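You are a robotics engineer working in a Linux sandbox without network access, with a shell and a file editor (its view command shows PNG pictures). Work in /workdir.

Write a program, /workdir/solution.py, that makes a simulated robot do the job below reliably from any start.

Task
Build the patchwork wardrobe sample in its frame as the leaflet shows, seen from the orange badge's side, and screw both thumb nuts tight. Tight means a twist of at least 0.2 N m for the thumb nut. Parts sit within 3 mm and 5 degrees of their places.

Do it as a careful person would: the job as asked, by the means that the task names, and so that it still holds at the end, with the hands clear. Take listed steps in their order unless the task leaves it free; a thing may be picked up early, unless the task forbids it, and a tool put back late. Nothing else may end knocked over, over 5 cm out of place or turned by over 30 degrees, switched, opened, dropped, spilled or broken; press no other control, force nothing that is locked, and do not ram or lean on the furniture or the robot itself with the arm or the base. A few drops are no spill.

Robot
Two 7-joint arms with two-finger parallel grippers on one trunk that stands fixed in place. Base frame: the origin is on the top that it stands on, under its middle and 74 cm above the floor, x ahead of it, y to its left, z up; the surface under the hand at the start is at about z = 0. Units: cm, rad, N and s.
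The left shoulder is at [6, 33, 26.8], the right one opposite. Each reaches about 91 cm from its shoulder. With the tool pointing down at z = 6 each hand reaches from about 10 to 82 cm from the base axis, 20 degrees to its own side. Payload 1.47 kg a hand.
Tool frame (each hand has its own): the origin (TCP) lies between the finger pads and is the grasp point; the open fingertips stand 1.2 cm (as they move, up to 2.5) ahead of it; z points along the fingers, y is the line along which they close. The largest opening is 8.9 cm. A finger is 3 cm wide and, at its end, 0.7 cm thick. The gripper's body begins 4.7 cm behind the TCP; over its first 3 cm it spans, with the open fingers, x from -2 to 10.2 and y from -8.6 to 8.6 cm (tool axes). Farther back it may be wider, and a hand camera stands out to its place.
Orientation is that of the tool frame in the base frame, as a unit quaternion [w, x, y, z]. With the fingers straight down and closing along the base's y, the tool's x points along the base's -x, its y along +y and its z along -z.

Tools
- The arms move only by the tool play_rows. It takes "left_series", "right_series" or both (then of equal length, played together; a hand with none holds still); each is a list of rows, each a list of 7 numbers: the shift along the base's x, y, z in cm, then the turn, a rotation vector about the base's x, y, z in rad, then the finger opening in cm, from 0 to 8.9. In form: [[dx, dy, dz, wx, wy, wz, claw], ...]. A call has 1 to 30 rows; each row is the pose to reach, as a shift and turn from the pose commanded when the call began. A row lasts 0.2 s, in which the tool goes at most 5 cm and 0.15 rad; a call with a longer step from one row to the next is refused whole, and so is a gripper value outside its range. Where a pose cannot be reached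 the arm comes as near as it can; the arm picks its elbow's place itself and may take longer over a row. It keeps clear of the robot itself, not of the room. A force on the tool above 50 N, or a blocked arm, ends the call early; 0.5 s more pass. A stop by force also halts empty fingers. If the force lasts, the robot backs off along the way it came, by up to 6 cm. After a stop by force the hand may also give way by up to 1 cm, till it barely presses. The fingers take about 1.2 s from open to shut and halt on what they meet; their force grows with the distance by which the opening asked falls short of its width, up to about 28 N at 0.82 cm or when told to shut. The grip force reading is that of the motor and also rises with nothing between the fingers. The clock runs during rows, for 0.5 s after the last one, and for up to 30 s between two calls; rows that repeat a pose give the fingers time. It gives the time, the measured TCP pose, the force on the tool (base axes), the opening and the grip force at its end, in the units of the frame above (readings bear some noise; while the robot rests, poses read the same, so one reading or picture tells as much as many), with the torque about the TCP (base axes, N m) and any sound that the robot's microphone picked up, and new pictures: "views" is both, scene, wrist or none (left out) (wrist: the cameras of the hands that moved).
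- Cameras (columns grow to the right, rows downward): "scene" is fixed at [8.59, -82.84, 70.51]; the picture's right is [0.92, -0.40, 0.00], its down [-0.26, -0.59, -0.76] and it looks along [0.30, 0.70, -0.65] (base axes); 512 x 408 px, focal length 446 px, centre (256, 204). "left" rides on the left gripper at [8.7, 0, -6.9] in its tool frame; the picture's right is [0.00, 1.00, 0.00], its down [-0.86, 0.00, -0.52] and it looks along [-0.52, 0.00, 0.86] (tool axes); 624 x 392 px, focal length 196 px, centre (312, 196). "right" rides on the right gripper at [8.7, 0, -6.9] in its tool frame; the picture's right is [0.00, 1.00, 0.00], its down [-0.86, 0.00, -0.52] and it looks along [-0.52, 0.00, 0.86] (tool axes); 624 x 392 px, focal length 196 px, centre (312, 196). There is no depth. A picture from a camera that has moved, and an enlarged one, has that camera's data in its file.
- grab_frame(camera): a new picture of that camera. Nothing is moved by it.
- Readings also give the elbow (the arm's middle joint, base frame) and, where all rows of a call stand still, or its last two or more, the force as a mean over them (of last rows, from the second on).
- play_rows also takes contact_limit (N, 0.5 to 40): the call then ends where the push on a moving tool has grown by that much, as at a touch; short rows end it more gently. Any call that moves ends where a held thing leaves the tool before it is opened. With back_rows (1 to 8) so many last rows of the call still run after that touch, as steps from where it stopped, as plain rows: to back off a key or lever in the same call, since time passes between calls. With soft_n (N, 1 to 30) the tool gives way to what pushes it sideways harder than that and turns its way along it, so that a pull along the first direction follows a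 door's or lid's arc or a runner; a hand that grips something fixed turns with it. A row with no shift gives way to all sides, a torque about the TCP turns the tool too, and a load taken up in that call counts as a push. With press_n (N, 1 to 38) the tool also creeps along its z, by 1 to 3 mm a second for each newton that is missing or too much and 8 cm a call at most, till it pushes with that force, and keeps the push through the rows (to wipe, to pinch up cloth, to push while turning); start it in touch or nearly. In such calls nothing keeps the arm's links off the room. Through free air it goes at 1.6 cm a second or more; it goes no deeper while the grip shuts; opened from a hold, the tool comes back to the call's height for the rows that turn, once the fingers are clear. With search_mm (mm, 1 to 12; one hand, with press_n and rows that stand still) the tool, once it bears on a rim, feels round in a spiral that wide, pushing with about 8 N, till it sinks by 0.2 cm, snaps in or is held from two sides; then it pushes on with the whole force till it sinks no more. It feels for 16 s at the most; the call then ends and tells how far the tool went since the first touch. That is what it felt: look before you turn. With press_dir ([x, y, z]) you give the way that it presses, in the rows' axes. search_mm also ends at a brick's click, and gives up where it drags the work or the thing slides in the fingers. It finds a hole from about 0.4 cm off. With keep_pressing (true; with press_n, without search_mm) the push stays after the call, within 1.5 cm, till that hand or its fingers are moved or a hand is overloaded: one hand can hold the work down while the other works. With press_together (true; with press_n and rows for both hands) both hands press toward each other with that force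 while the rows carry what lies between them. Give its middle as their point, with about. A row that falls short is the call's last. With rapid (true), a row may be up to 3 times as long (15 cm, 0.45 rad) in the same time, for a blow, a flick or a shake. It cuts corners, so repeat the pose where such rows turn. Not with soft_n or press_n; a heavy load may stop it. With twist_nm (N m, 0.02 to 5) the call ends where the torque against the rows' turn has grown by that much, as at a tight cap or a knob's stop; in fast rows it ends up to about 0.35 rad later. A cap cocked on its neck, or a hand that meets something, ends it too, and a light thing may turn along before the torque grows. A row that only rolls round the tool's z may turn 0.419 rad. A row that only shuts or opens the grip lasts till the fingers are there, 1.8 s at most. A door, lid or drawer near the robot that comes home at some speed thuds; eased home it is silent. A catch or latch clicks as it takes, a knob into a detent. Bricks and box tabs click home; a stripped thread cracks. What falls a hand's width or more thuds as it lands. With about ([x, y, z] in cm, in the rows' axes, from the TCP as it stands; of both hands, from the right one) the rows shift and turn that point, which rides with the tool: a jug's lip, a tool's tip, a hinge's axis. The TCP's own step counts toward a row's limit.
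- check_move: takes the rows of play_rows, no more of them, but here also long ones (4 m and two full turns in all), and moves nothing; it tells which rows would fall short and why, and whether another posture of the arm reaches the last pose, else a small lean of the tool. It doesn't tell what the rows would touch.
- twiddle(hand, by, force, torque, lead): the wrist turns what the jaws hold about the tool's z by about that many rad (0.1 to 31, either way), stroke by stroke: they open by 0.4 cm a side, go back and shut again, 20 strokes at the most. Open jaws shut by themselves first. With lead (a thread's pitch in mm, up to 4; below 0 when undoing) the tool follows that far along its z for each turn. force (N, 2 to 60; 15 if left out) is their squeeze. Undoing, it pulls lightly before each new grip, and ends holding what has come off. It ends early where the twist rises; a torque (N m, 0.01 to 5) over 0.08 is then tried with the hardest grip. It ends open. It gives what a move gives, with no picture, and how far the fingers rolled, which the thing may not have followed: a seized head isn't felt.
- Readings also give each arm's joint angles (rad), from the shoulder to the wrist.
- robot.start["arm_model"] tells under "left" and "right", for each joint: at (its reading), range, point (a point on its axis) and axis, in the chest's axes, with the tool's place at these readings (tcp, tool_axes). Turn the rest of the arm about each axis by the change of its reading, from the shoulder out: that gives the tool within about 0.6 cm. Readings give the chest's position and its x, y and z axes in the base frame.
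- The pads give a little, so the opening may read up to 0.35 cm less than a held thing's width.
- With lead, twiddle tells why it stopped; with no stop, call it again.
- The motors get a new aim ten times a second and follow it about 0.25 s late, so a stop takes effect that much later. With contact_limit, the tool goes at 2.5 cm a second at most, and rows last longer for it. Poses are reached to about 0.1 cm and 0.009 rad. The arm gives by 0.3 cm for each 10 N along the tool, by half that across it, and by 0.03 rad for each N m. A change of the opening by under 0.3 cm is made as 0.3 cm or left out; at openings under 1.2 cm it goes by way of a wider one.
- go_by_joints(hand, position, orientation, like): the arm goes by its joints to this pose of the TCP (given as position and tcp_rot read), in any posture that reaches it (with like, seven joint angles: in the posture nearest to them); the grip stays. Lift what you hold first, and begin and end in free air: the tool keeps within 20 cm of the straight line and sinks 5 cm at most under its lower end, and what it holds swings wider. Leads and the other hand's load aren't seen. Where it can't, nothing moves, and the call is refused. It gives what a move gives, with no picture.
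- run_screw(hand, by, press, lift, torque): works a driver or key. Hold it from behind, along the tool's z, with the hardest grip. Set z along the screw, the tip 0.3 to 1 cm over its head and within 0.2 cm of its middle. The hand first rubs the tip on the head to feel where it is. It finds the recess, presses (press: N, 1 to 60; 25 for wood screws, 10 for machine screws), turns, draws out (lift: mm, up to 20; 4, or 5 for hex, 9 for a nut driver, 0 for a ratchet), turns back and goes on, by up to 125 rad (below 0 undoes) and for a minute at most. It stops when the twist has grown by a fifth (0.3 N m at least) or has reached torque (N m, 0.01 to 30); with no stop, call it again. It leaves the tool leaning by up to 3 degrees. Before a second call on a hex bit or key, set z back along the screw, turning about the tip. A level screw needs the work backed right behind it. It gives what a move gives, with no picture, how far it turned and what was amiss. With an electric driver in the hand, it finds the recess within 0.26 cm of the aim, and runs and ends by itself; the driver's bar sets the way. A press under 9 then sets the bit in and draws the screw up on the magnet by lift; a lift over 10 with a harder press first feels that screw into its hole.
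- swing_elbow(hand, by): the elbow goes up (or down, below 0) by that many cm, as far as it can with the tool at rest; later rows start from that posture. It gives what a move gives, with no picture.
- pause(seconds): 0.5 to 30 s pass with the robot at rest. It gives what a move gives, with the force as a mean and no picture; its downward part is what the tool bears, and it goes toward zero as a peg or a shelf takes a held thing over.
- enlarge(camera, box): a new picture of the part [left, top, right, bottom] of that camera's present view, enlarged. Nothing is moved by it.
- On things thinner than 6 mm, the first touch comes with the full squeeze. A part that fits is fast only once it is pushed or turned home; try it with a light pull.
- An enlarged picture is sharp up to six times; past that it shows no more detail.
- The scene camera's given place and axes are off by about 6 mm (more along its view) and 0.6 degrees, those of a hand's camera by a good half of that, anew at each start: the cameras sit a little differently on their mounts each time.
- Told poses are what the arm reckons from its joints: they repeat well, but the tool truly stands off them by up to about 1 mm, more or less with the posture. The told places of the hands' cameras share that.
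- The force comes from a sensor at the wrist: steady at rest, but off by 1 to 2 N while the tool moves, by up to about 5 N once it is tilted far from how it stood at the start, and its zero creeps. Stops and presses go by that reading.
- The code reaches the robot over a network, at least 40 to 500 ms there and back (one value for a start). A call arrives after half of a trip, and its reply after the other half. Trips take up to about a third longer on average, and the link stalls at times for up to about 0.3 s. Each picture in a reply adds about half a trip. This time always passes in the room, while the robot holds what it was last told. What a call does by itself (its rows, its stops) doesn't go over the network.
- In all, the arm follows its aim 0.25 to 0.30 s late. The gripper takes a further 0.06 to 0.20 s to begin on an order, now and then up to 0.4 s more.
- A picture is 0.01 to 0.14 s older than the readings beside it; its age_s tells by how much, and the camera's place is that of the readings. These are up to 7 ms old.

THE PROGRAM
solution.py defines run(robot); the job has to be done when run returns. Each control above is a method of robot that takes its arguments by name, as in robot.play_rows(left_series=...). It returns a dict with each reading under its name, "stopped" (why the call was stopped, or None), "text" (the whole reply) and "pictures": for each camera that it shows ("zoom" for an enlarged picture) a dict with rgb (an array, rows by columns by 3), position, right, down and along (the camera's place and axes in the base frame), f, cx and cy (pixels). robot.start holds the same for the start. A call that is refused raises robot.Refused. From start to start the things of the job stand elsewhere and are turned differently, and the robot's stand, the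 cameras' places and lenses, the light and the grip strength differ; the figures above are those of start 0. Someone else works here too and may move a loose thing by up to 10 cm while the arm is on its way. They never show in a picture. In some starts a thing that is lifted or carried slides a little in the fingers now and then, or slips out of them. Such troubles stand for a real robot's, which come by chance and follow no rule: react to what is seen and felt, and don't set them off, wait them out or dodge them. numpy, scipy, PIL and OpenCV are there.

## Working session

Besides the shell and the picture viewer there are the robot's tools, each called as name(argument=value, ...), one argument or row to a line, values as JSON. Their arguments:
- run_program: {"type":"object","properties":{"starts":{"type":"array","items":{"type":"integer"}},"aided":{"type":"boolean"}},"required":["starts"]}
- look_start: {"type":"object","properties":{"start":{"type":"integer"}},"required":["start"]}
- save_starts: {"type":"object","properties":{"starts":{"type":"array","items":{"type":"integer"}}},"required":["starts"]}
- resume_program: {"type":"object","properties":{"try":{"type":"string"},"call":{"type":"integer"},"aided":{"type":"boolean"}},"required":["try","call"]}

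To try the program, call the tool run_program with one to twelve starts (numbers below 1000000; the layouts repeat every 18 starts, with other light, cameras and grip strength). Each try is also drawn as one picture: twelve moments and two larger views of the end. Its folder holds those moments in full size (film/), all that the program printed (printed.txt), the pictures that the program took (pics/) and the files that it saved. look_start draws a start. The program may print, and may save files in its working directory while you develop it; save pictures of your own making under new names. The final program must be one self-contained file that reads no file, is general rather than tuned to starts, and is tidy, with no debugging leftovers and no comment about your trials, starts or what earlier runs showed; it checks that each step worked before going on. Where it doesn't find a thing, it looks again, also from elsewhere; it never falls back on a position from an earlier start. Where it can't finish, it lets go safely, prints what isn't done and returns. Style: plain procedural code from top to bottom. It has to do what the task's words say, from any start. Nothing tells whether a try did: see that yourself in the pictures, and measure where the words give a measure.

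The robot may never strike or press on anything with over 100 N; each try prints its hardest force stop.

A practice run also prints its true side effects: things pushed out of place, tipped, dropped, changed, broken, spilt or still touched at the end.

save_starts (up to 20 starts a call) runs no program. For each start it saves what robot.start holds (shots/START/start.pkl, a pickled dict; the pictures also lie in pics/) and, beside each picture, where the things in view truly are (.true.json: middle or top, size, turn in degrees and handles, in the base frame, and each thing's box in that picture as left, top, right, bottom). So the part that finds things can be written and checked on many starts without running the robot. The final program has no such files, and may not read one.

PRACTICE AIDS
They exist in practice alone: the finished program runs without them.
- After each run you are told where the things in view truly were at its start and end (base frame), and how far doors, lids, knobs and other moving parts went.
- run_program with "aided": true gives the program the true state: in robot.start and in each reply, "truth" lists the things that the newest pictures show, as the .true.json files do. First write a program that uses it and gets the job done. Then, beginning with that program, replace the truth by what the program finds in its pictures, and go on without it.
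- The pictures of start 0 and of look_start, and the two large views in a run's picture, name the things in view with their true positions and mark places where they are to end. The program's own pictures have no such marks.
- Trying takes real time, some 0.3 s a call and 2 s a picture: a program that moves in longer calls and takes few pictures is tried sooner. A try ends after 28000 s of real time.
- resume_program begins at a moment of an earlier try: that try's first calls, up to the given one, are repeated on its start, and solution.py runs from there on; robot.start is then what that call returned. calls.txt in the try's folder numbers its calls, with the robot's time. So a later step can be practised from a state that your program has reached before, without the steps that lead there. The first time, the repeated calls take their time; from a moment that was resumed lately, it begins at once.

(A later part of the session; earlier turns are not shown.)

View /workdir/runs/002_start2/film.png

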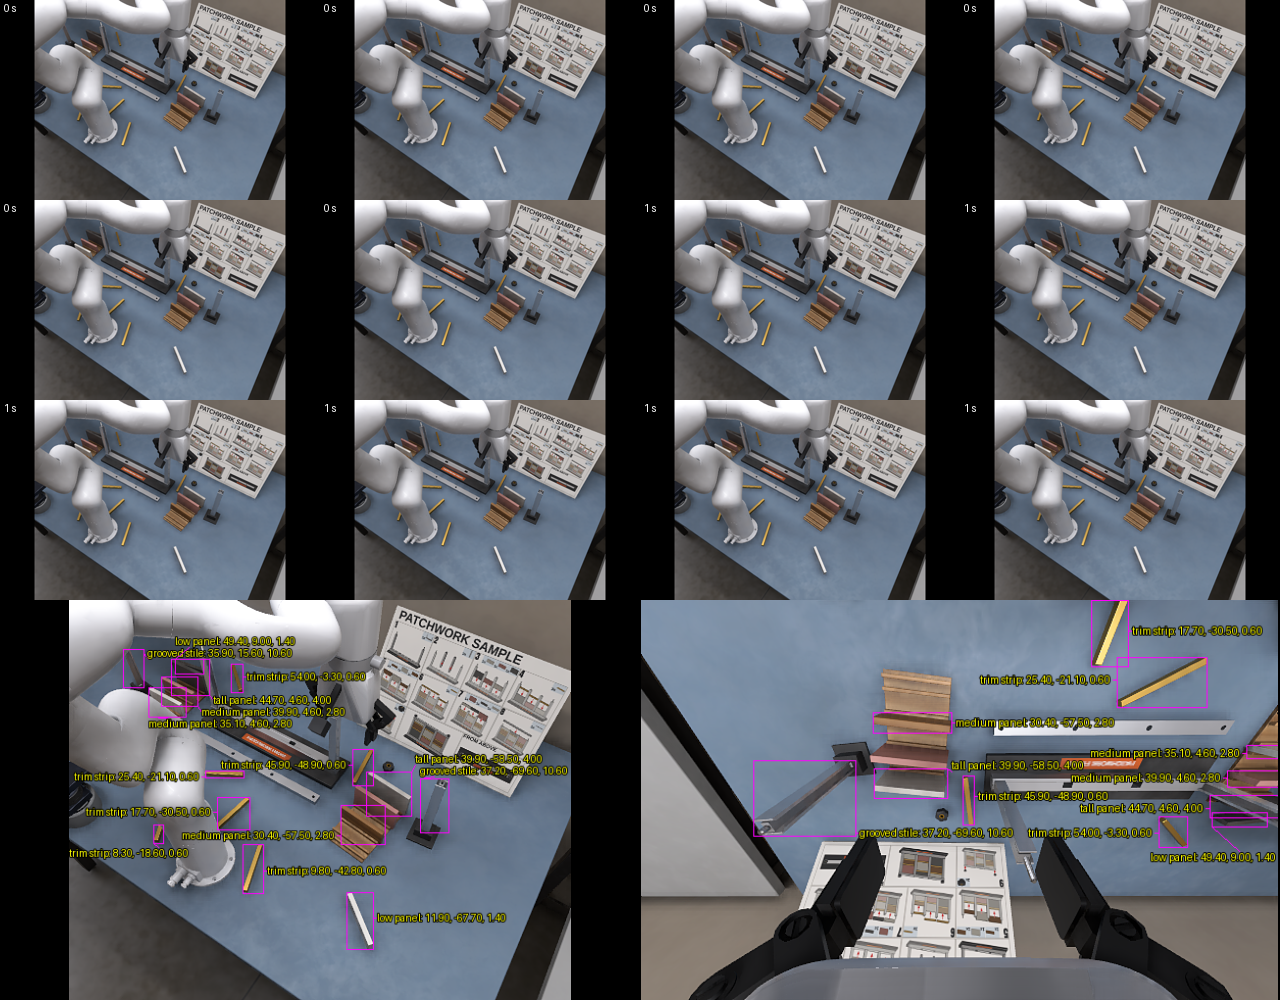

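View /workdir/runs/003_start6/pics/000_scene.png

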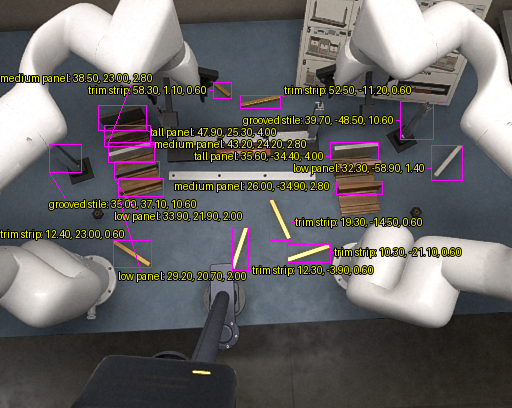

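View /workdir/runs/002_start2/pics/002_zoom.png

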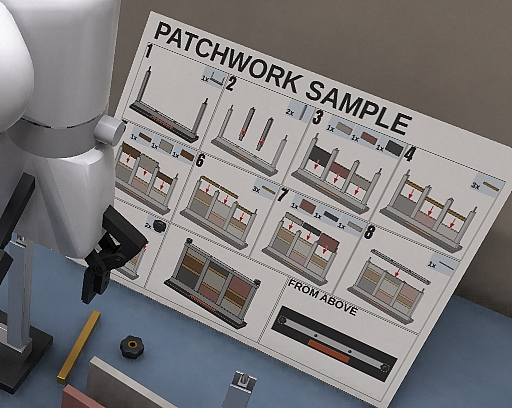

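```bash
cd /workdir; cat > /tmp/p.py <<'E'
import json,glob
for s in range(18):
    T={}
    for f in glob.glob(f'shots/{s}/pics/*.true.json'):
        for t in json.load(open(f))['things']:
            T[(t['name'],tuple(t['centre']))]=t
    import pickle
    st=pickle.load(open(f'shots/{s}/start.pkl','rb'))
    print('START',s,len(T),st['left_position'],st['right_position'],st['chest position'],st['arm_model']['left']['point'][0], st['pictures']['left']['f'], st['pictures']['right']['f'])
    for k in sorted(T): print('   ',k[0],k[1],T[k]['yaw'])
E
python3 /tmp/p.py
```

```text
START 0 16 [39.13, 24.7, 33.9] [36.65, -13.98, 31.32] [0.02, 0.01, 26.78] [6.0, 33.0, 0.0] 196.0 196.0
    grooved stile (33.2, -39.6, 10.6) -83.0
    grooved stile (47.1, 47.2, 10.6) -84.0
    low panel (9.9, 17.1, 1.4) 75.0
    low panel (23.2, 52.0, 1.4) -175.0
    low panel (44.3, -31.1, 1.4) -100.0
    medium panel (30.3, -26.0, 2.8) -90.0
    medium panel (33.7, 32.6, 2.8) -97.0
    medium panel (38.4, 32.0, 2.8) -97.0
    tall panel (35.1, -26.0, 4.0) -90.0
    tall panel (39.9, -26.0, 4.0) -90.0
    tall panel (43.2, 31.4, 4.0) -97.0
    trim strip (18.5, -15.2, 0.6) -93.0
    trim strip (23.0, -11.3, 0.6) -88.0
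    trim strip (23.4, 1.3, 0.6) 127.0
    trim strip (26.2, 18.0, 0.6) -80.0
    trim strip (54.4, 18.9, 0.6) 4.0
START 1 16 [38.43, 7.53, 34.02] [34.39, -18.71, 33.73] [-0.0, -0.01, 26.8] [6.0, 33.0, 0.0] 196.0 196.0
    grooved stile (23.4, -45.0, 10.6) -89.0
    grooved stile (42.0, 41.2, 10.6) -85.0
    low panel (18.7, 17.6, 1.4) 170.0
    low panel (25.9, 53.4, 1.4) 43.0
    low panel (36.1, -42.2, 1.4) 89.0
    medium panel (21.2, -34.1, 2.8) -96.0
    medium panel (24.3, 27.6, 2.8) -98.0
    medium panel (29.1, 27.0, 2.8) -98.0
    tall panel (26.0, -34.6, 4.0) -96.0
    tall panel (30.8, -35.1, 4.0) -96.0
    tall panel (33.8, 26.3, 4.0) -98.0
    trim strip (0.7, -16.5, 0.6) 7.0
    trim strip (8.8, 20.9, 0.6) -103.0
    trim strip (12.9, 4.5, 0.6) 114.0
    trim strip (21.3, -16.5, 0.6) 64.0
    trim strip (46.3, -9.1, 0.6) 67.0
START 2 16 [39.01, -3.14, 32.52] [33.2, -50.56, 28.04] [0.01, -0.0, 26.81] [6.0, 33.0, 0.0] 196.0 196.0
    grooved stile (35.9, 15.6, 10.6) -98.0
    grooved stile (37.2, -69.6, 10.6) -85.0
    low panel (11.9, -67.7, 1.4) -128.0
    low panel (17.4, -8.6, 1.4) 42.0
    low panel (49.4, 9.0, 1.4) 98.0
    medium panel (30.4, -57.5, 2.8) -97.0
    medium panel (35.1, 4.6, 2.8) -90.0
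    medium panel (39.9, 4.6, 2.8) -90.0
    tall panel (39.9, -58.5, 4.0) -97.0
    tall panel (44.7, 4.6, 4.0) -90.0
    trim strip (8.3, -18.6, 0.6) -153.0
    trim strip (9.8, -42.8, 0.6) 20.0
    trim strip (17.7, -30.5, 0.6) 173.0
    trim strip (25.4, -21.1, 0.6) 120.0
    trim strip (45.9, -48.9, 0.6) -173.0
    trim strip (54.0, -3.3, 0.6) 50.0
START 3 16 [37.84, 10.12, 36.25] [39.13, -24.69, 30.48] [0.0, 0.0, 26.81] [6.0, 33.0, 0.0] 196.0 196.0
    grooved stile (38.8, -53.3, 10.6) -57.0
    grooved stile (41.4, 34.9, 10.6) -104.0
    low panel (17.5, -44.5, 1.4) -6.0
    low panel (24.7, 23.0, 2.0) -90.0
    low panel (27.3, 38.3, 1.4) 71.0
    medium panel (21.8, -34.1, 2.8) -95.0
    medium panel (34.3, 23.1, 2.8) -90.0
    medium panel (39.1, 23.1, 2.8) -90.0
    tall panel (26.6, -34.5, 4.0) -95.0
    tall panel (31.4, -35.0, 4.0) -95.0
    tall panel (43.9, 23.1, 4.0) -90.0
    trim strip (14.1, 10.3, 0.6) -74.0
    trim strip (16.9, -2.4, 0.6) -90.0
    trim strip (20.5, 11.1, 0.6) 87.0
    trim strip (23.7, -6.8, 0.6) -46.0
    trim strip (52.4, -3.7, 0.6) -26.0
START 4 16 [50.57, 8.69, 35.54] [39.9, -23.47, 26.74] [0.0, 0.0, 26.8] [6.0, 33.0, 0.0] 196.0 196.0
    grooved stile (33.6, 34.6, 10.6) -102.0
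    grooved stile (47.9, -48.9, 10.6) -91.0
    low panel (25.3, 43.5, 1.4) 24.0
    low panel (32.9, -59.7, 1.4) -150.0
    low panel (52.8, 21.3, 1.4) -93.0
    medium panel (34.6, 24.1, 2.8) -91.0
    medium panel (35.0, -33.8, 2.8) -96.0
    medium panel (39.4, 24.0, 2.8) -91.0
    tall panel (44.2, 23.9, 4.0) -91.0
    tall panel (44.6, -34.8, 4.0) -96.0
    trim strip (17.7, -16.7, 0.6) 103.0
    trim strip (18.9, 18.4, 0.6) -65.0
    trim strip (21.8, -35.0, 0.6) -131.0
    trim strip (23.9, -15.1, 0.6) -107.0
    trim strip (24.0, 4.6, 0.6) 170.0
    trim strip (28.8, -4.5, 0.6) -96.0
START 5 16 [46.26, -1.63, 31.77] [39.52, -44.27, 36.1] [-0.0, 0.01, 26.8] [6.0, 33.0, 0.0] 196.0 196.0
    grooved stile (33.7, -61.9, 10.6) -86.0
    grooved stile (50.1, 27.6, 10.6) -124.0
    low panel (13.3, 14.9, 1.4) 109.0
    low panel (17.0, -28.4, 1.4) -93.0
    low panel (60.1, -8.4, 1.4) -71.0
    medium panel (34.5, -49.0, 2.8) -92.0
    medium panel (39.1, 15.5, 2.8) -85.0
    medium panel (43.9, 15.9, 2.8) -85.0
    tall panel (44.1, -49.4, 4.0) -92.0
    tall panel (48.7, 16.3, 4.0) -85.0
    trim strip (14.8, -3.0, 0.6) 164.0
    trim strip (16.4, -16.1, 0.6) -147.0
    trim strip (21.4, 3.3, 0.6) 161.0
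    trim strip (24.7, -31.1, 0.6) -99.0
    trim strip (26.9, -18.4, 0.6) -91.0
    trim strip (52.4, -29.9, 0.6) -108.0
START 6 16 [38.72, 6.2, 32.09] [40.04, -29.69, 28.72] [0.01, 0.01, 26.8] [6.0, 33.0, 0.0] 196.0 196.0
    grooved stile (35.0, 37.1, 10.6) -73.0
    grooved stile (39.7, -48.5, 10.6) -65.0
    low panel (29.2, 20.7, 2.0) -76.0
    low panel (32.3, -58.9, 1.4) -45.0
    low panel (33.9, 21.9, 2.0) -76.0
    medium panel (26.0, -34.9, 2.8) -87.0
    medium panel (38.5, 23.0, 2.8) -76.0
    medium panel (43.2, 24.2, 2.8) -76.0
    tall panel (35.6, -34.4, 4.0) -87.0
    tall panel (47.9, 25.3, 4.0) -76.0
    trim strip (10.3, -21.1, 0.6) 106.0
    trim strip (12.3, -3.9, 0.6) -21.0
    trim strip (12.4, 23.0, 0.6) -125.0
    trim strip (19.3, -14.5, 0.6) -159.0
    trim strip (52.5, -11.2, 0.6) -80.0
    trim strip (58.3, 1.1, 0.6) 46.0
START 7 16 [38.83, 4.95, 32.91] [41.75, -29.39, 28.45] [0.0, -0.02, 26.79] [6.0, 33.0, 0.0] 196.0 196.0
    grooved stile (38.8, -55.1, 10.6) -72.0
    grooved stile (51.9, 34.3, 10.6) -82.0
    low panel (17.1, -28.0, 1.4) -83.0
    low panel (18.6, 37.8, 1.4) 177.0
    low panel (34.2, 17.2, 2.0) -74.0
    medium panel (28.5, -40.7, 2.8) -92.0
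    medium panel (43.4, 19.8, 2.8) -74.0
    medium panel (48.0, 21.2, 2.8) -74.0
    tall panel (38.1, -41.1, 4.0) -92.0
    tall panel (52.6, 22.5, 4.0) -74.0
    trim strip (10.4, 6.1, 0.6) 96.0
    trim strip (17.2, 16.8, 0.6) -69.0
    trim strip (18.4, -10.4, 0.6) -107.0
    trim strip (22.7, 1.8, 0.6) -113.0
    trim strip (23.1, -24.1, 0.6) -92.0
    trim strip (54.9, -10.6, 0.6) -3.0
START 8 16 [41.21, 20.98, 30.25] [38.26, -8.69, 32.02] [0.02, -0.0, 26.79] [6.0, 33.0, 0.0] 196.0 196.0
    grooved stile (43.2, 50.2, 10.6) -82.0
    grooved stile (48.8, -28.8, 10.6) -100.0
    low panel (10.6, -16.9, 1.4) 117.0
    low panel (20.8, 47.8, 1.4) 38.0
    low panel (36.4, 38.8, 2.0) -86.0
    medium panel (31.3, -28.4, 2.8) -78.0
    medium panel (41.2, 39.1, 2.8) -86.0
    medium panel (46.0, 39.4, 2.8) -86.0
    tall panel (36.0, -27.3, 4.0) -78.0
    tall panel (40.7, -26.3, 4.0) -78.0
    tall panel (50.8, 39.7, 4.0) -86.0
    trim strip (18.9, -0.4, 0.6) 8.0
    trim strip (20.5, -10.2, 0.6) 50.0
    trim strip (20.9, 13.8, 0.6) -63.0
    trim strip (27.9, 1.0, 0.6) -90.0
    trim strip (58.9, 3.0, 0.6) -109.0
START 9 16 [43.45, 27.18, 28.36] [44.09, -13.99, 27.93] [0.02, -0.02, 26.79] [6.0, 33.0, 0.0] 196.0 196.0
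    grooved stile (24.4, -41.7, 10.6) -97.0
    grooved stile (35.4, 45.4, 10.6) -98.0
    low panel (9.3, 25.4, 1.4) 4.0
    low panel (19.9, 41.8, 1.4) 40.0
    medium panel (19.0, -29.6, 2.8) -92.0
    medium panel (29.1, 27.6, 2.8) -90.0
    medium panel (33.9, 27.5, 2.8) -90.0
    tall panel (23.8, -29.8, 4.0) -92.0
    tall panel (28.6, -30.0, 4.0) -92.0
    tall panel (38.7, 27.5, 4.0) -90.0
    top rail (21.6, -1.0, 0.7) -90.0
    trim strip (5.5, 12.0, 0.6) 84.0
    trim strip (10.7, -2.4, 0.6) 102.0
    trim strip (13.7, 9.2, 0.6) -7.0
    trim strip (15.3, -1.9, 0.6) -99.0
    trim strip (42.2, 12.6, 0.6) -133.0
START 10 16 [37.79, 10.15, 36.79] [40.6, -22.23, 32.76] [0.01, 0.0, 26.78] [6.0, 33.0, 0.0] 196.0 196.0
    grooved stile (38.9, 41.9, 10.6) -78.0
    grooved stile (48.4, -47.6, 10.6) -77.0
    low panel (11.5, 13.1, 1.4) 103.0
    low panel (20.8, -9.0, 1.4) -177.0
    low panel (21.2, 45.7, 1.4) -144.0
    medium panel (30.7, -35.6, 2.8) -82.0
    medium panel (34.3, 29.4, 2.8) -89.0
    medium panel (39.1, 29.5, 2.8) -89.0
    tall panel (40.2, -34.3, 4.0) -82.0
    tall panel (43.9, 29.6, 4.0) -89.0
    trim strip (14.7, -2.1, 0.6) 141.0
    trim strip (24.3, 3.9, 0.6) -74.0
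    trim strip (49.0, -29.6, 0.6) -97.0
    trim strip (49.5, 23.0, 0.6) 105.0
    trim strip (54.6, 0.9, 0.6) -44.0
    trim strip (58.0, -15.4, 0.6) 34.0
START 11 16 [44.82, 11.4, 28.28] [34.25, -19.11, 34.11] [-0.01, 0.0, 26.8] [6.0, 33.0, 0.0] 196.0 196.0
    grooved stile (32.1, -48.6, 10.6) -84.0
    grooved stile (34.2, 37.5, 10.6) -53.0
    low panel (11.0, -47.9, 1.4) 105.0
    low panel (16.4, 25.5, 1.4) -140.0
    low panel (55.3, 13.5, 1.4) -18.0
    medium panel (28.1, -35.0, 2.8) -81.0
    medium panel (38.5, 25.7, 2.8) -86.0
    medium panel (43.3, 26.0, 2.8) -86.0
    tall panel (37.6, -33.5, 4.0) -81.0
    tall panel (48.1, 26.4, 4.0) -86.0
    trim strip (11.7, 13.4, 0.6) 116.0
    trim strip (13.4, -13.7, 0.6) -157.0
    trim strip (17.9, 0.0, 0.6) -89.0
    trim strip (23.6, 11.6, 0.6) 81.0
    trim strip (23.8, -17.1, 0.6) -54.0
    trim strip (57.0, 2.6, 0.6) 84.0
START 12 16 [39.56, 42.57, 28.48] [46.22, -0.62, 32.13] [-0.01, 0.01, 26.8] [6.0, 33.0, 0.0] 196.0 196.0
    grooved stile (37.4, 51.7, 10.6) -89.0
    grooved stile (41.0, -31.6, 10.6) -100.0
    low panel (34.5, -20.4, 1.4) 95.0
    low panel (46.3, 46.1, 1.4) 121.0
    low panel (54.5, 17.6, 1.4) 68.0
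    medium panel (19.4, -21.6, 2.8) -75.0
    medium panel (26.9, 41.6, 2.8) -92.0
    medium panel (31.7, 41.5, 2.8) -92.0
    tall panel (28.6, -19.1, 4.0) -75.0
    tall panel (36.5, 41.3, 4.0) -92.0
    trim strip (9.5, 16.6, 0.6) -89.0
    trim strip (12.9, 4.2, 0.6) 58.0
    trim strip (14.8, 20.3, 0.6) -80.0
    trim strip (18.6, 7.8, 0.6) -91.0
    trim strip (22.6, 5.4, 0.6) -98.0
    trim strip (51.8, 2.5, 0.6) 71.0
START 13 16 [39.44, 41.84, 32.9] [38.72, 5.75, 31.5] [-0.01, -0.0, 26.79] [6.0, 33.0, 0.0] 196.0 196.0
    grooved stile (32.9, -17.1, 10.6) -84.0
    grooved stile (38.9, 70.4, 10.6) -104.0
    low panel (9.8, 66.6, 1.4) 72.0
    low panel (12.2, 9.3, 1.4) -162.0
    low panel (56.0, 47.7, 1.4) 110.0
    medium panel (34.9, 54.1, 2.8) -93.0
    medium panel (35.9, -3.8, 2.8) -92.0
    medium panel (39.7, 53.8, 2.8) -93.0
    tall panel (44.5, 53.5, 4.0) -93.0
    tall panel (45.5, -4.1, 4.0) -92.0
    trim strip (14.0, 47.0, 0.6) 87.0
    trim strip (16.6, -1.9, 0.6) -177.0
    trim strip (20.0, 25.5, 0.6) -133.0
    trim strip (23.9, 38.5, 0.6) 94.0
    trim strip (52.8, 23.1, 0.6) 105.0
    trim strip (56.9, 8.9, 0.6) -169.0
START 14 16 [38.03, 9.24, 31.23] [34.81, -17.99, 33.71] [-0.0, -0.0, 26.8] [6.0, 33.0, 0.0] 196.0 196.0
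    grooved stile (40.4, -47.8, 10.6) -101.0
    grooved stile (42.4, 41.0, 10.6) -97.0
    low panel (17.8, 43.0, 1.4) 89.0
    low panel (30.4, 46.4, 1.4) 176.0
    low panel (44.5, -34.1, 1.4) 41.0
    medium panel (22.7, -31.8, 2.8) -89.0
    medium panel (33.2, 28.4, 2.8) -87.0
    medium panel (38.0, 28.7, 2.8) -87.0
    tall panel (32.3, -31.6, 4.0) -89.0
    tall panel (42.8, 28.9, 4.0) -87.0
    trim strip (9.8, -7.9, 0.6) -163.0
    trim strip (14.4, 12.3, 0.6) -40.0
    trim strip (14.5, -22.3, 0.6) 24.0
    trim strip (18.4, 1.7, 0.6) 52.0
    trim strip (23.9, 15.0, 0.6) -80.0
    trim strip (52.3, -2.4, 0.6) 90.0
START 15 16 [40.03, 50.07, 28.08] [46.1, 3.74, 35.02] [-0.0, 0.01, 26.79] [6.0, 33.0, 0.0] 196.0 196.0
    grooved stile (37.4, 57.6, 10.6) -121.0
    grooved stile (48.4, -18.0, 10.6) -115.0
    low panel (15.5, -23.2, 1.4) -33.0
    low panel (54.1, 33.2, 1.4) -74.0
    low panel (56.0, 45.7, 1.4) -95.0
    medium panel (30.2, -14.0, 2.8) -88.0
    medium panel (35.3, 44.4, 2.8) -89.0
    medium panel (40.1, 44.5, 2.8) -89.0
    tall panel (39.8, -13.6, 4.0) -88.0
    tall panel (44.9, 44.6, 4.0) -89.0
    trim strip (11.4, -9.8, 0.6) 102.0
    trim strip (16.2, 2.9, 0.6) 13.0
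    trim strip (19.4, 20.4, 0.6) 35.0
    trim strip (22.3, 11.8, 0.6) -9.0
    trim strip (25.0, 32.2, 0.6) -89.0
    trim strip (52.7, 9.2, 0.6) -53.0
START 16 16 [46.25, -2.16, 32.39] [33.84, -48.91, 37.6] [0.01, -0.01, 26.8] [6.0, 33.0, 0.0] 196.0 196.0
    grooved stile (36.4, -71.6, 10.6) -71.0
    grooved stile (40.5, 16.8, 10.6) -83.0
    low panel (19.3, -33.0, 1.4) 87.0
    low panel (35.0, 25.2, 1.4) 10.0
    low panel (57.7, -32.3, 1.4) -179.0
    medium panel (31.4, -59.6, 2.8) -79.0
    medium panel (33.9, 3.3, 2.8) -92.0
    medium panel (38.7, 3.2, 2.8) -92.0
    tall panel (36.1, -58.6, 4.0) -79.0
    tall panel (40.8, -57.7, 4.0) -79.0
    tall panel (43.5, 3.0, 4.0) -92.0
    trim strip (9.6, -58.0, 0.6) -110.0
    trim strip (13.7, -3.6, 0.6) 23.0
    trim strip (21.8, -42.5, 0.6) 166.0
    trim strip (27.6, -15.2, 0.6) -92.0
    trim strip (50.7, 5.8, 0.6) -110.0
START 17 16 [44.12, 33.67, 28.73] [48.55, -8.0, 37.37] [-0.01, -0.01, 26.82] [6.0, 33.0, 0.0] 196.0 196.0
    grooved stile (35.4, 53.7, 10.6) -62.0
    grooved stile (41.1, -31.8, 10.6) -128.0
    low panel (26.2, -18.2, 2.0) -98.0
    low panel (50.3, 36.1, 1.4) -134.0
    medium panel (28.8, 39.9, 2.8) -96.0
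    medium panel (31.0, -18.8, 2.8) -98.0
    medium panel (33.6, 39.3, 2.8) -96.0
    tall panel (35.7, -19.5, 4.0) -98.0
    tall panel (38.3, 38.8, 4.0) -96.0
    tall panel (40.5, -20.1, 4.0) -98.0
    top rail (27.2, 8.1, 0.7) -90.0
    trim strip (6.1, -15.1, 0.6) 31.0
    trim strip (12.2, 11.6, 0.6) -34.0
    trim strip (18.5, 29.0, 0.6) 180.0
    trim strip (50.0, 14.6, 0.6) 107.0
    trim strip (56.2, 4.9, 0.6) 16.0
```

```bash
cd /workdir; cat > solution.py <<'E'
import numpy as np
from scipy.spatial.transform import Rotation as Rot
def pose(r,h):
    q=r[h+'_tcp_rot']; return np.array(r[h+'_position']), Rot.from_quat([q[1],q[2],q[3],q[0]])
def go(robot,r,h,p,R,claw=8.9,views='none'):
    p0,R0=pose(r,h)
    d=np.array(p)-p0; w=(R*R0.inv()).as_rotvec()
    n=int(max(np.linalg.norm(d)/3.5,np.linalg.norm(w)/0.12))+1
    rows=[list(d*(i+1)/n)+list(w*(i+1)/n)+[claw] for i in range(n)]
    r=robot.play_rows(**{h+'_series':rows},views=views)
    print(r['text'])
    return r
DOWN=Rot.from_quat([0,1,0,0])
def run(robot):
    r=robot.start
    r=go(robot,r,'right',[48,-28,42],Rot.from_rotvec([0,-0.35,0])*DOWN,views='both')
    for y in (20,140,260):
        for x in (160,260,360):
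            robot.enlarge(camera='right',box=[x,y,x+156,y+98])
E
sed -i 's/    for y in (20,140,260):/    return\n    for y in (20,140,260):/' solution.py
```

```text
(no output)
```

run_program(
  starts=[0],
)

```text
start 0: the program ran to its end; ended at 2 s after 1 calls; force stops 0; side effects: none; picture: runs/004_start0/film.png
truly, at the start (base frame, cm): grooved stile middle [47.1, 47.2, 10.6], turned -84.0 degrees; grooved stile middle [33.2, -39.6, 10.6], turned -83.0 degrees; tall panel middle [43.2, 31.4, 4.0], turned -97.0 degrees; trim strip middle [26.2, 18.0, 0.6], turned -80.0 degrees; medium panel middle [30.3, -26.0, 2.8], turned -90.0 degrees; trim strip middle [23.0, -11.3, 0.6], turned -88.0 degrees; low panel middle [44.3, -31.1, 1.4], turned -100.0 degrees; medium panel middle [38.4, 32.0, 2.8], turned -97.0 degrees; trim strip middle [18.5, -15.2, 0.6], turned -93.0 degrees; tall panel middle [39.9, -26.0, 4.0], turned -90.0 degrees; trim strip middle [54.4, 18.9, 0.6], turned 4.0 degrees; low panel middle [9.9, 17.1, 1.4], turned 75.0 degrees; medium panel middle [33.7, 32.6, 2.8], turned -97.0 degrees; trim strip middle [23.4, 1.3, 0.6], turned 127.0 degrees; low panel middle [23.2, 52.0, 1.4], turned -175.0 degrees; tall panel middle [35.1, -26.0, 4.0], turned -90.0 degrees
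truly, at the end (base frame, cm): grooved stile middle [47.1, 47.2, 10.6], turned -84.0 degrees; grooved stile middle [33.2, -39.6, 10.6], turned -83.0 degrees; tall panel middle [43.2, 31.4, 4.0], turned -97.0 degrees; trim strip middle [26.2, 18.0, 0.6], turned -80.0 degrees; medium panel middle [30.3, -26.0, 2.8], turned -90.0 degrees; trim strip middle [23.0, -11.3, 0.6], turned -88.0 degrees; low panel middle [44.3, -31.1, 1.4], turned -100.0 degrees; medium panel middle [38.4, 32.0, 2.8], turned -97.0 degrees; trim strip middle [18.5, -15.2, 0.6], turned -93.0 degrees; tall panel middle [39.9, -26.0, 4.0], turned -90.0 degrees; trim strip middle [54.4, 18.9, 0.6], turned 4.0 degrees; low panel middle [9.9, 17.1, 1.4], turned 75.0 degrees; medium panel middle [33.7, 32.6, 2.8], turned -97.0 degrees; trim strip middle [23.4, 1.3, 0.6], turned 127.0 degrees; low panel middle [23.2, 52.0, 1.4], turned -175.0 degrees; tall panel middle [35.1, -26.0, 4.0], turned -90.0 degrees
time: 2.0
left_position: [39.13, 24.69, 33.9]
left_tcp_rot: [0.0, 0.0, 1.0, 0.0]
left_wrist_force: [-0.1, 0.3, 0.0]
left_torque: [-0.04, -0.01, 0.0]
left_finger_gap: 8.88
left_grasp_force: 0.1
left_joint angles: [0.611, -0.487, -0.279, 2.164, -0.131, 1.45, -2.763]
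left_elbow: [-0.71, 39.5, 55.1]
right_position: [48.0, -28.03, 42.01]
right_tcp_rot: [0.175, 0.0, 0.985, 0.002]
right_wrist_force: [0.1, 0.0, 0.0]
right_torque: [-0.01, 0.01, 0.0]
right_finger_gap: 8.88
right_grasp_force: 0.1
right_joint angles: [0.962, -0.557, -0.572, 2.009, -0.442, 1.295, -2.674]
right_elbow: [1.59, -44.31, 53.99]
right joints allow a turn about the tool's z of: [6.283, -0.873]
chest position: [0.02, 0.01, 26.78]
chest axes: [[1.0, 0.0, 0.0], [0.0, 1.0, 0.0], [0.0, 0.0, 1.0]]
```

View /workdir/runs/004_start0/pics/001_right.png

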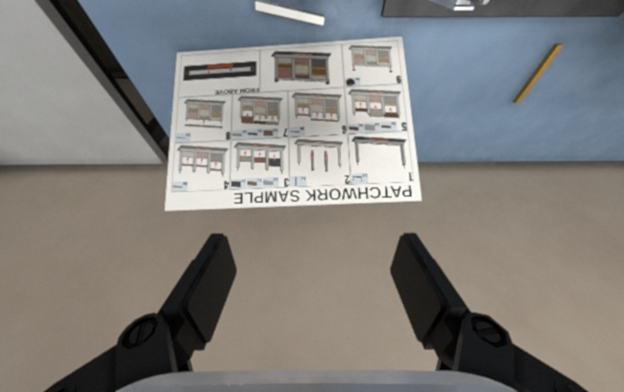

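```bash
cd /workdir; python3 - <<'E'
s=open('solution.py').read()
i=s.index('    return\n    for y')
s=s[:i]+'''    for y in (30,90,150):
        for x in (160,250,330):
            robot.enlarge(camera='right',box=[x,y,x+104,y+65])
'''
open('solution.py','w').write(s)
E
cat > stitch.py <<'E'
import json,glob,sys,numpy as np,cv2
def stitch(files,F=None,rot=True):
    M=[(cv2.imread(f),json.load(open(f[:-4]+'.json'))) for f in files]
    F=F or M[0][1]['f']
    xs=[];ys=[]
    for im,m in M:
        xs+=[(0-m['cx'])/m['f']*F,(im.shape[1]-m['cx'])/m['f']*F]; ys+=[(0-m['cy'])/m['f']*F,(im.shape[0]-m['cy'])/m['f']*F]
    x0,y0=min(xs),min(ys); W,H=int(max(xs)-x0),int(max(ys)-y0)
    out=np.zeros((H,W,3),np.uint8)
    for im,m in M:
        s=F/m['f']; A=np.array([[s,0,-m['cx']*s-x0],[0,s,-m['cy']*s-y0]])
        w=cv2.warpAffine(im,A,(W,H)); k=cv2.warpAffine(np.ones(im.shape[:2],np.uint8)*255,A,(W,H))>254
        out[k]=w[k]
    return out[::-1,::-1] if rot else out
if __name__=='__main__':
    cv2.imwrite(sys.argv[1],stitch(sys.argv[2:]))
E
```

```text
(no output)
```

run_program(
  starts=[0],
)

```text
start 0: the program ran to its end; ended at 5 s after 10 calls; force stops 0; side effects: none; picture: runs/005_start0/film.png
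truly, at the start (base frame, cm): grooved stile middle [47.1, 47.2, 10.6], turned -84.0 degrees; grooved stile middle [33.2, -39.6, 10.6], turned -83.0 degrees; tall panel middle [43.2, 31.4, 4.0], turned -97.0 degrees; trim strip middle [26.2, 18.0, 0.6], turned -80.0 degrees; medium panel middle [30.3, -26.0, 2.8], turned -90.0 degrees; trim strip middle [23.0, -11.3, 0.6], turned -88.0 degrees; low panel middle [44.3, -31.1, 1.4], turned -100.0 degrees; medium panel middle [38.4, 32.0, 2.8], turned -97.0 degrees; trim strip middle [18.5, -15.2, 0.6], turned -93.0 degrees; tall panel middle [39.9, -26.0, 4.0], turned -90.0 degrees; trim strip middle [54.4, 18.9, 0.6], turned 4.0 degrees; low panel middle [9.9, 17.1, 1.4], turned 75.0 degrees; medium panel middle [33.7, 32.6, 2.8], turned -97.0 degrees; trim strip middle [23.4, 1.3, 0.6], turned 127.0 degrees; low panel middle [23.2, 52.0, 1.4], turned -175.0 degrees; tall panel middle [35.1, -26.0, 4.0], turned -90.0 degrees
truly, at the end (base frame, cm): grooved stile middle [47.1, 47.2, 10.6], turned -84.0 degrees; grooved stile middle [33.2, -39.6, 10.6], turned -83.0 degrees; tall panel middle [43.2, 31.4, 4.0], turned -97.0 degrees; trim strip middle [26.2, 18.0, 0.6], turned -80.0 degrees; medium panel middle [30.3, -26.0, 2.8], turned -90.0 degrees; trim strip middle [23.0, -11.3, 0.6], turned -88.0 degrees; low panel middle [44.3, -31.1, 1.4], turned -100.0 degrees; medium panel middle [38.4, 32.0, 2.8], turned -97.0 degrees; trim strip middle [18.5, -15.2, 0.6], turned -93.0 degrees; tall panel middle [39.9, -26.0, 4.0], turned -90.0 degrees; trim strip middle [54.4, 18.9, 0.6], turned 4.0 degrees; low panel middle [9.9, 17.1, 1.4], turned 75.0 degrees; medium panel middle [33.7, 32.6, 2.8], turned -97.0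 degrees; trim strip middle [23.4, 1.3, 0.6], turned 127.0 degrees; low panel middle [23.2, 52.0, 1.4], turned -175.0 degrees; tall panel middle [35.1, -26.0, 4.0], turned -90.0 degrees
time: 2.0
left_position: [39.13, 24.69, 33.9]
left_tcp_rot: [0.0, 0.0, 1.0, 0.0]
left_wrist_force: [-0.1, 0.3, 0.0]
left_torque: [-0.04, -0.01, 0.0]
left_finger_gap: 8.88
left_grasp_force: 0.1
left_joint angles: [0.611, -0.487, -0.279, 2.164, -0.131, 1.45, -2.763]
left_elbow: [-0.71, 39.5, 55.1]
right_position: [48.0, -28.03, 42.01]
right_tcp_rot: [0.175, 0.0, 0.985, 0.002]
right_wrist_force: [0.1, 0.0, 0.0]
right_torque: [-0.01, 0.01, 0.0]
right_finger_gap: 8.88
right_grasp_force: 0.1
right_joint angles: [0.962, -0.557, -0.572, 2.009, -0.442, 1.295, -2.674]
right_elbow: [1.59, -44.31, 53.99]
right joints allow a turn about the tool's z of: [6.283, -0.873]
chest position: [0.02, 0.01, 26.78]
chest axes: [[1.0, 0.0, 0.0], [0.0, 1.0, 0.0], [0.0, 0.0, 1.0]]
```

```bash
cd /workdir; python3 stitch.py /tmp/l0.png runs/005_start0/pics/*zoom.png
```

```text
(no output)
```

View /tmp/l0.png

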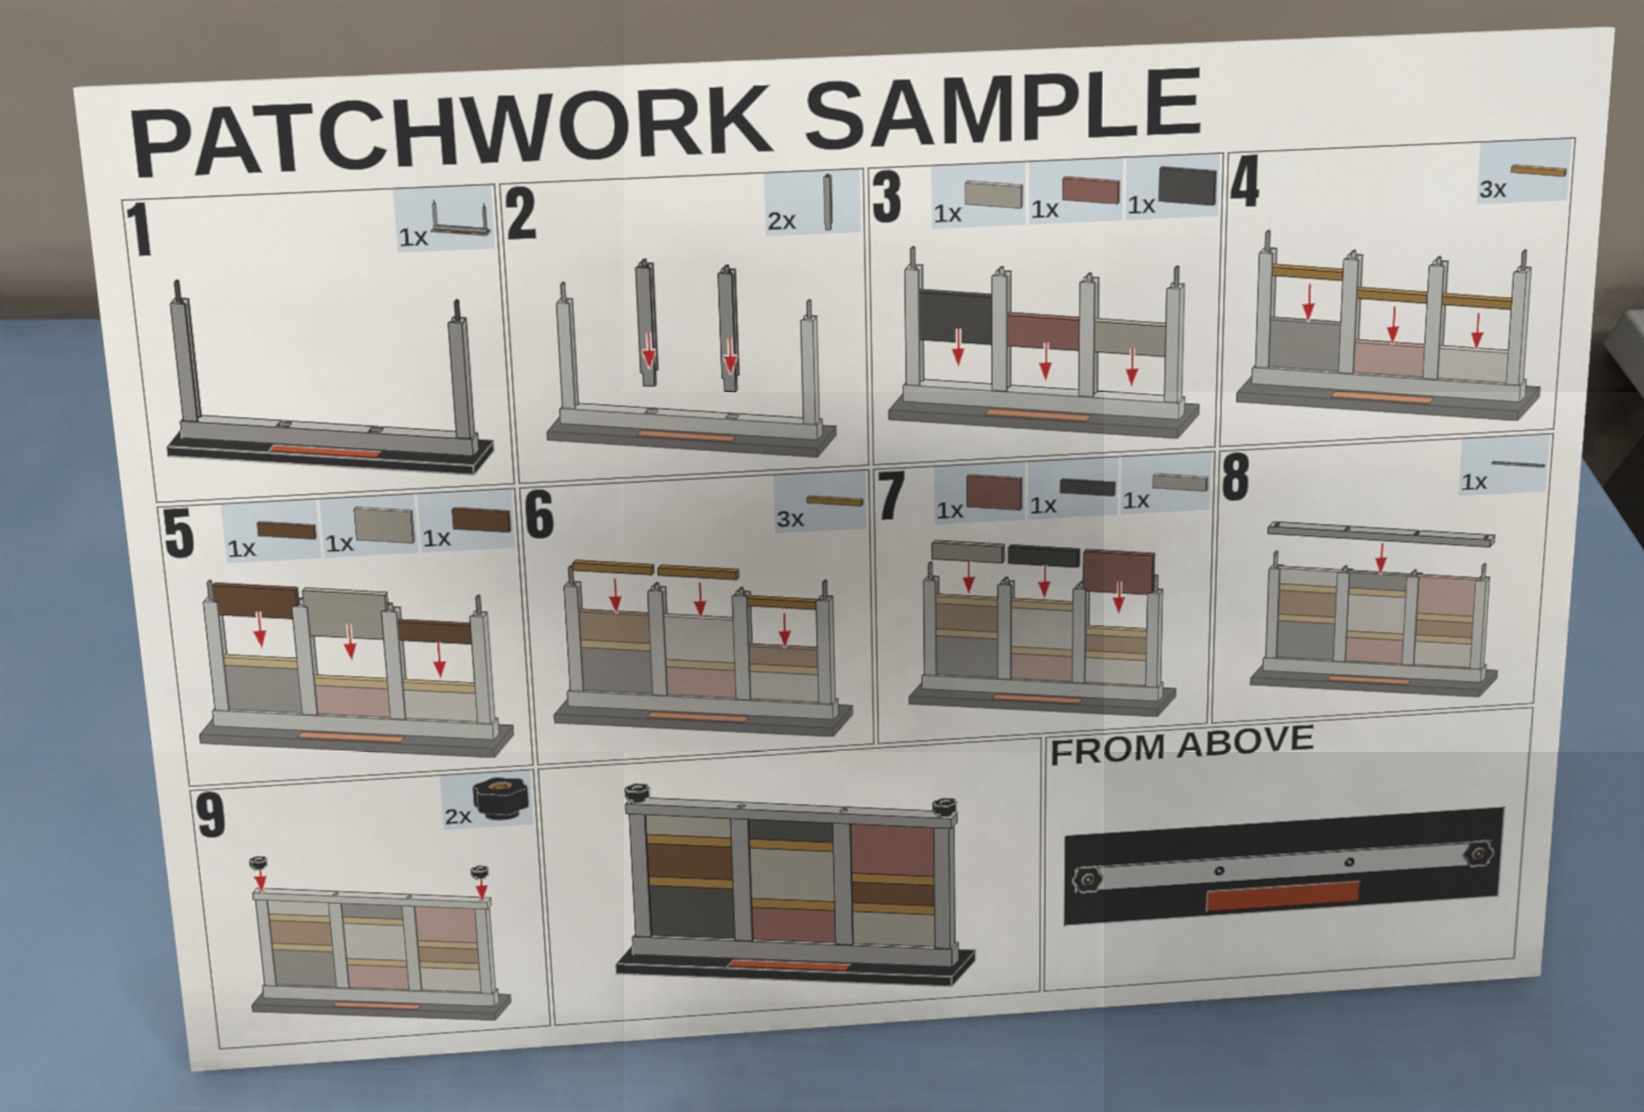

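```bash
cd /workdir; cat > devlib.py <<'E'
import numpy as np
from scipy.spatial.transform import Rotation as Rot
DOWN=Rot.from_quat([0,1,0,0])
CAMP=np.array([8.7,0,-6.9])
class S: r=None; robot=None
def pose(h):
    r=S.r; q=r[h+'_tcp_rot']; return np.array(r[h+'_position']), Rot.from_quat([q[1],q[2],q[3],q[0]])
def go(h,p,R,claw=8.9,views='none',**kw):
    p0,R0=pose(h)
    d=np.array(p)-p0; w=(R*R0.inv()).as_rotvec()
    n=int(max(np.linalg.norm(d)/3.5,np.linalg.norm(w)/0.12))+1
    rows=[list(d*(i+1)/n)+list(w*(i+1)/n)+[claw] for i in range(n)]
    S.r=S.robot.play_rows(**{h+'_series':rows},views=views,**kw)
    print(h,np.round(p,2),S.r[h+'_position'],S.r['stopped'],S.r[h+'_wrist_force'],S.r[h+'_finger_gap'])
    return S.r
def ori(yaw=0,tilt=0):
    return Rot.from_rotvec([0,0,np.radians(yaw)])*Rot.from_rotvec([0,np.radians(tilt),0])*DOWN
def proj(pic,P):
    d=np.array(P,float)-pic['position']
    z=d@pic['along']
    return np.array([pic['cx']+pic['f']*(d@pic['right'])/z, pic['cy']+pic['f']*(d@pic['down'])/z])
def zoom(h,pic,P,k=6):
    u,v=proj(pic,P); w,hh=624/k/2,392/k/2
    u=np.clip(u,w,624-w); v=np.clip(v,hh,392-hh)
    return S.robot.enlarge(camera=h,box=[int(u-w),int(v-hh),int(u-w)+int(2*w),int(v-hh)+int(2*hh)])['pictures']['zoom']
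def camat(h,c,R,**kw):
    return go(h,np.array(c)-R.apply(CAMP),R,views='wrist',**kw)['pictures'][h]
E
cat > mk.sh <<'E'
#!/bin/bash
cat devlib.py $1 > solution.py
E
chmod +x mk.sh
cat > e1.py <<'E'
def run(robot):
    S.robot=robot; S.r=robot.start
    go('left',[35,40,40],ori())
    h='right'
    p=camat(h,[33.2,-39.6,36],ori(0,0))
    zoom(h,p,[33.2,-39.6,20])
    p=camat(h,[20,-39.6,32],ori(0,0))
    zoom(h,p,[33.2,-39.6,20]); zoom(h,p,[33.2,-39.6,1],4)
    p=camat(h,[24,-30,36],ori(0,0))
    zoom(h,p,[33.2,-39.6,20]); zoom(h,p,[33.2,-39.6,1],4)
    p=camat(h,[38,-15,38],ori(0,0))
    zoom(h,p,[38,-15,20],4)
    p=camat(h,[25,-4,34],ori(0,0))
    zoom(h,p,[38,-15,20],4);zoom(h,p,[38,-4,2],4);zoom(h,p,[38,-15,2],4); zoom(h,p,[30,-12,1],4)
    p=camat(h,[38,-4,36],ori(0,0))
    zoom(h,p,[38,-4,2],6)
E
./mk.sh e1.py
```

```text
(no output)
```

run_program(
  starts=[0],
)

```text
start 0: the program ran to its end; ended at 20 s after 18 calls; force stops 0; side effects: none; picture: runs/006_start0/film.png
truly, at the start (base frame, cm): grooved stile middle [47.1, 47.2, 10.6], turned -84.0 degrees; grooved stile middle [33.2, -39.6, 10.6], turned -83.0 degrees; tall panel middle [43.2, 31.4, 4.0], turned -97.0 degrees; trim strip middle [26.2, 18.0, 0.6], turned -80.0 degrees; medium panel middle [30.3, -26.0, 2.8], turned -90.0 degrees; trim strip middle [23.0, -11.3, 0.6], turned -88.0 degrees; low panel middle [44.3, -31.1, 1.4], turned -100.0 degrees; medium panel middle [38.4, 32.0, 2.8], turned -97.0 degrees; trim strip middle [18.5, -15.2, 0.6], turned -93.0 degrees; tall panel middle [39.9, -26.0, 4.0], turned -90.0 degrees; trim strip middle [54.4, 18.9, 0.6], turned 4.0 degrees; low panel middle [9.9, 17.1, 1.4], turned 75.0 degrees; medium panel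 middle [33.7, 32.6, 2.8], turned -97.0 degrees; trim strip middle [23.4, 1.3, 0.6], turned 127.0 degrees; low panel middle [23.2, 52.0, 1.4], turned -175.0 degrees; tall panel middle [35.1, -26.0, 4.0], turned -90.0 degrees
truly, at the end (base frame, cm): grooved stile middle [47.1, 47.2, 10.6], turned -84.0 degrees; grooved stile middle [33.2, -39.6, 10.6], turned -83.0 degrees; tall panel middle [43.2, 31.4, 4.0], turned -97.0 degrees; trim strip middle [26.2, 18.0, 0.6], turned -80.0 degrees; medium panel middle [30.3, -26.0, 2.8], turned -90.0 degrees; trim strip middle [23.0, -11.3, 0.6], turned -88.0 degrees; low panel middle [44.3, -31.1, 1.4], turned -100.0 degrees; medium panel middle [38.4, 32.0, 2.8], turned -97.0 degrees; trim strip middle [18.5, -15.2, 0.6], turned -93.0 degrees; tall panel middle [39.9, -26.0, 4.0], turned -90.0 degrees; trim strip middle [54.4, 18.9, 0.6], turned 4.0 degrees; medium panel middle [33.7, 32.6, 2.8], turned -97.0 degrees; trim strip middle [23.4, 1.3, 0.6], turned 127.0 degrees; low panel middle [23.2, 52.0, 1.4], turned -175.0 degrees; tall panel middle [35.1, -26.0, 4.0], turned -90.0 degrees; top rail middle [31.9, 3.1, 0.7], turned -87.0 degrees
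left [35 40 40] [34.96, 40.01, 39.98] None [0.2, 0.0, -0.3] 8.88
right [ 41.9 -39.6  29.1] [41.89, -39.66, 29.09] None [-0.2, -0.4, -0.1] 8.88
right [ 28.7 -39.6  25.1] [28.66, -39.56, 25.13] None [-0.3, 0.0, 0.0] 8.88
right [ 32.7 -30.   29.1] [32.72, -30.05, 29.05] None [0.0, 0.2, 0.0] 8.88
right [ 46.7 -15.   31.1] [46.74, -15.01, 31.13] None [0.0, -0.5, -0.4] 8.88
right [33.7 -4.  27.1] [33.79, -3.97, 27.1] None [-0.1, -0.4, 0.0] 8.88
right [46.7 -4.  29.1] [46.55, -3.92, 29.1] None [-0.1, -1.2, -0.4] 8.88
```

```bash
cd /workdir; cat > mont.py <<'E'
import sys,cv2,numpy as np,os
out=sys.argv[1]; nc=int(sys.argv[2]); fs=sys.argv[3:]
ims=[cv2.imread(f) for f in fs]
H=max(i.shape[0] for i in ims);W=max(i.shape[1] for i in ims)
nr=(len(ims)+nc-1)//nc
M=np.zeros((H*nr,W*nc,3),np.uint8)
for k,(im,f) in enumerate(zip(ims,fs)):
    im=im.copy(); cv2.putText(im,os.path.basename(f)[:-4],(3,14),0,0.5,(0,255,255),1)
    M[(k//nc)*H:(k//nc)*H+im.shape[0],(k%nc)*W:(k%nc)*W+im.shape[1]]=im
cv2.imwrite(out,M)
E
ls runs/006_start0/pics/*.png | tail -n +4 > /tmp/l; python3 mont.py /tmp/a.png 3 $(head -9 /tmp/l); python3 mont.py /tmp/b.png 3 $(tail -n +10 /tmp/l)
```

```text
(no output)
```

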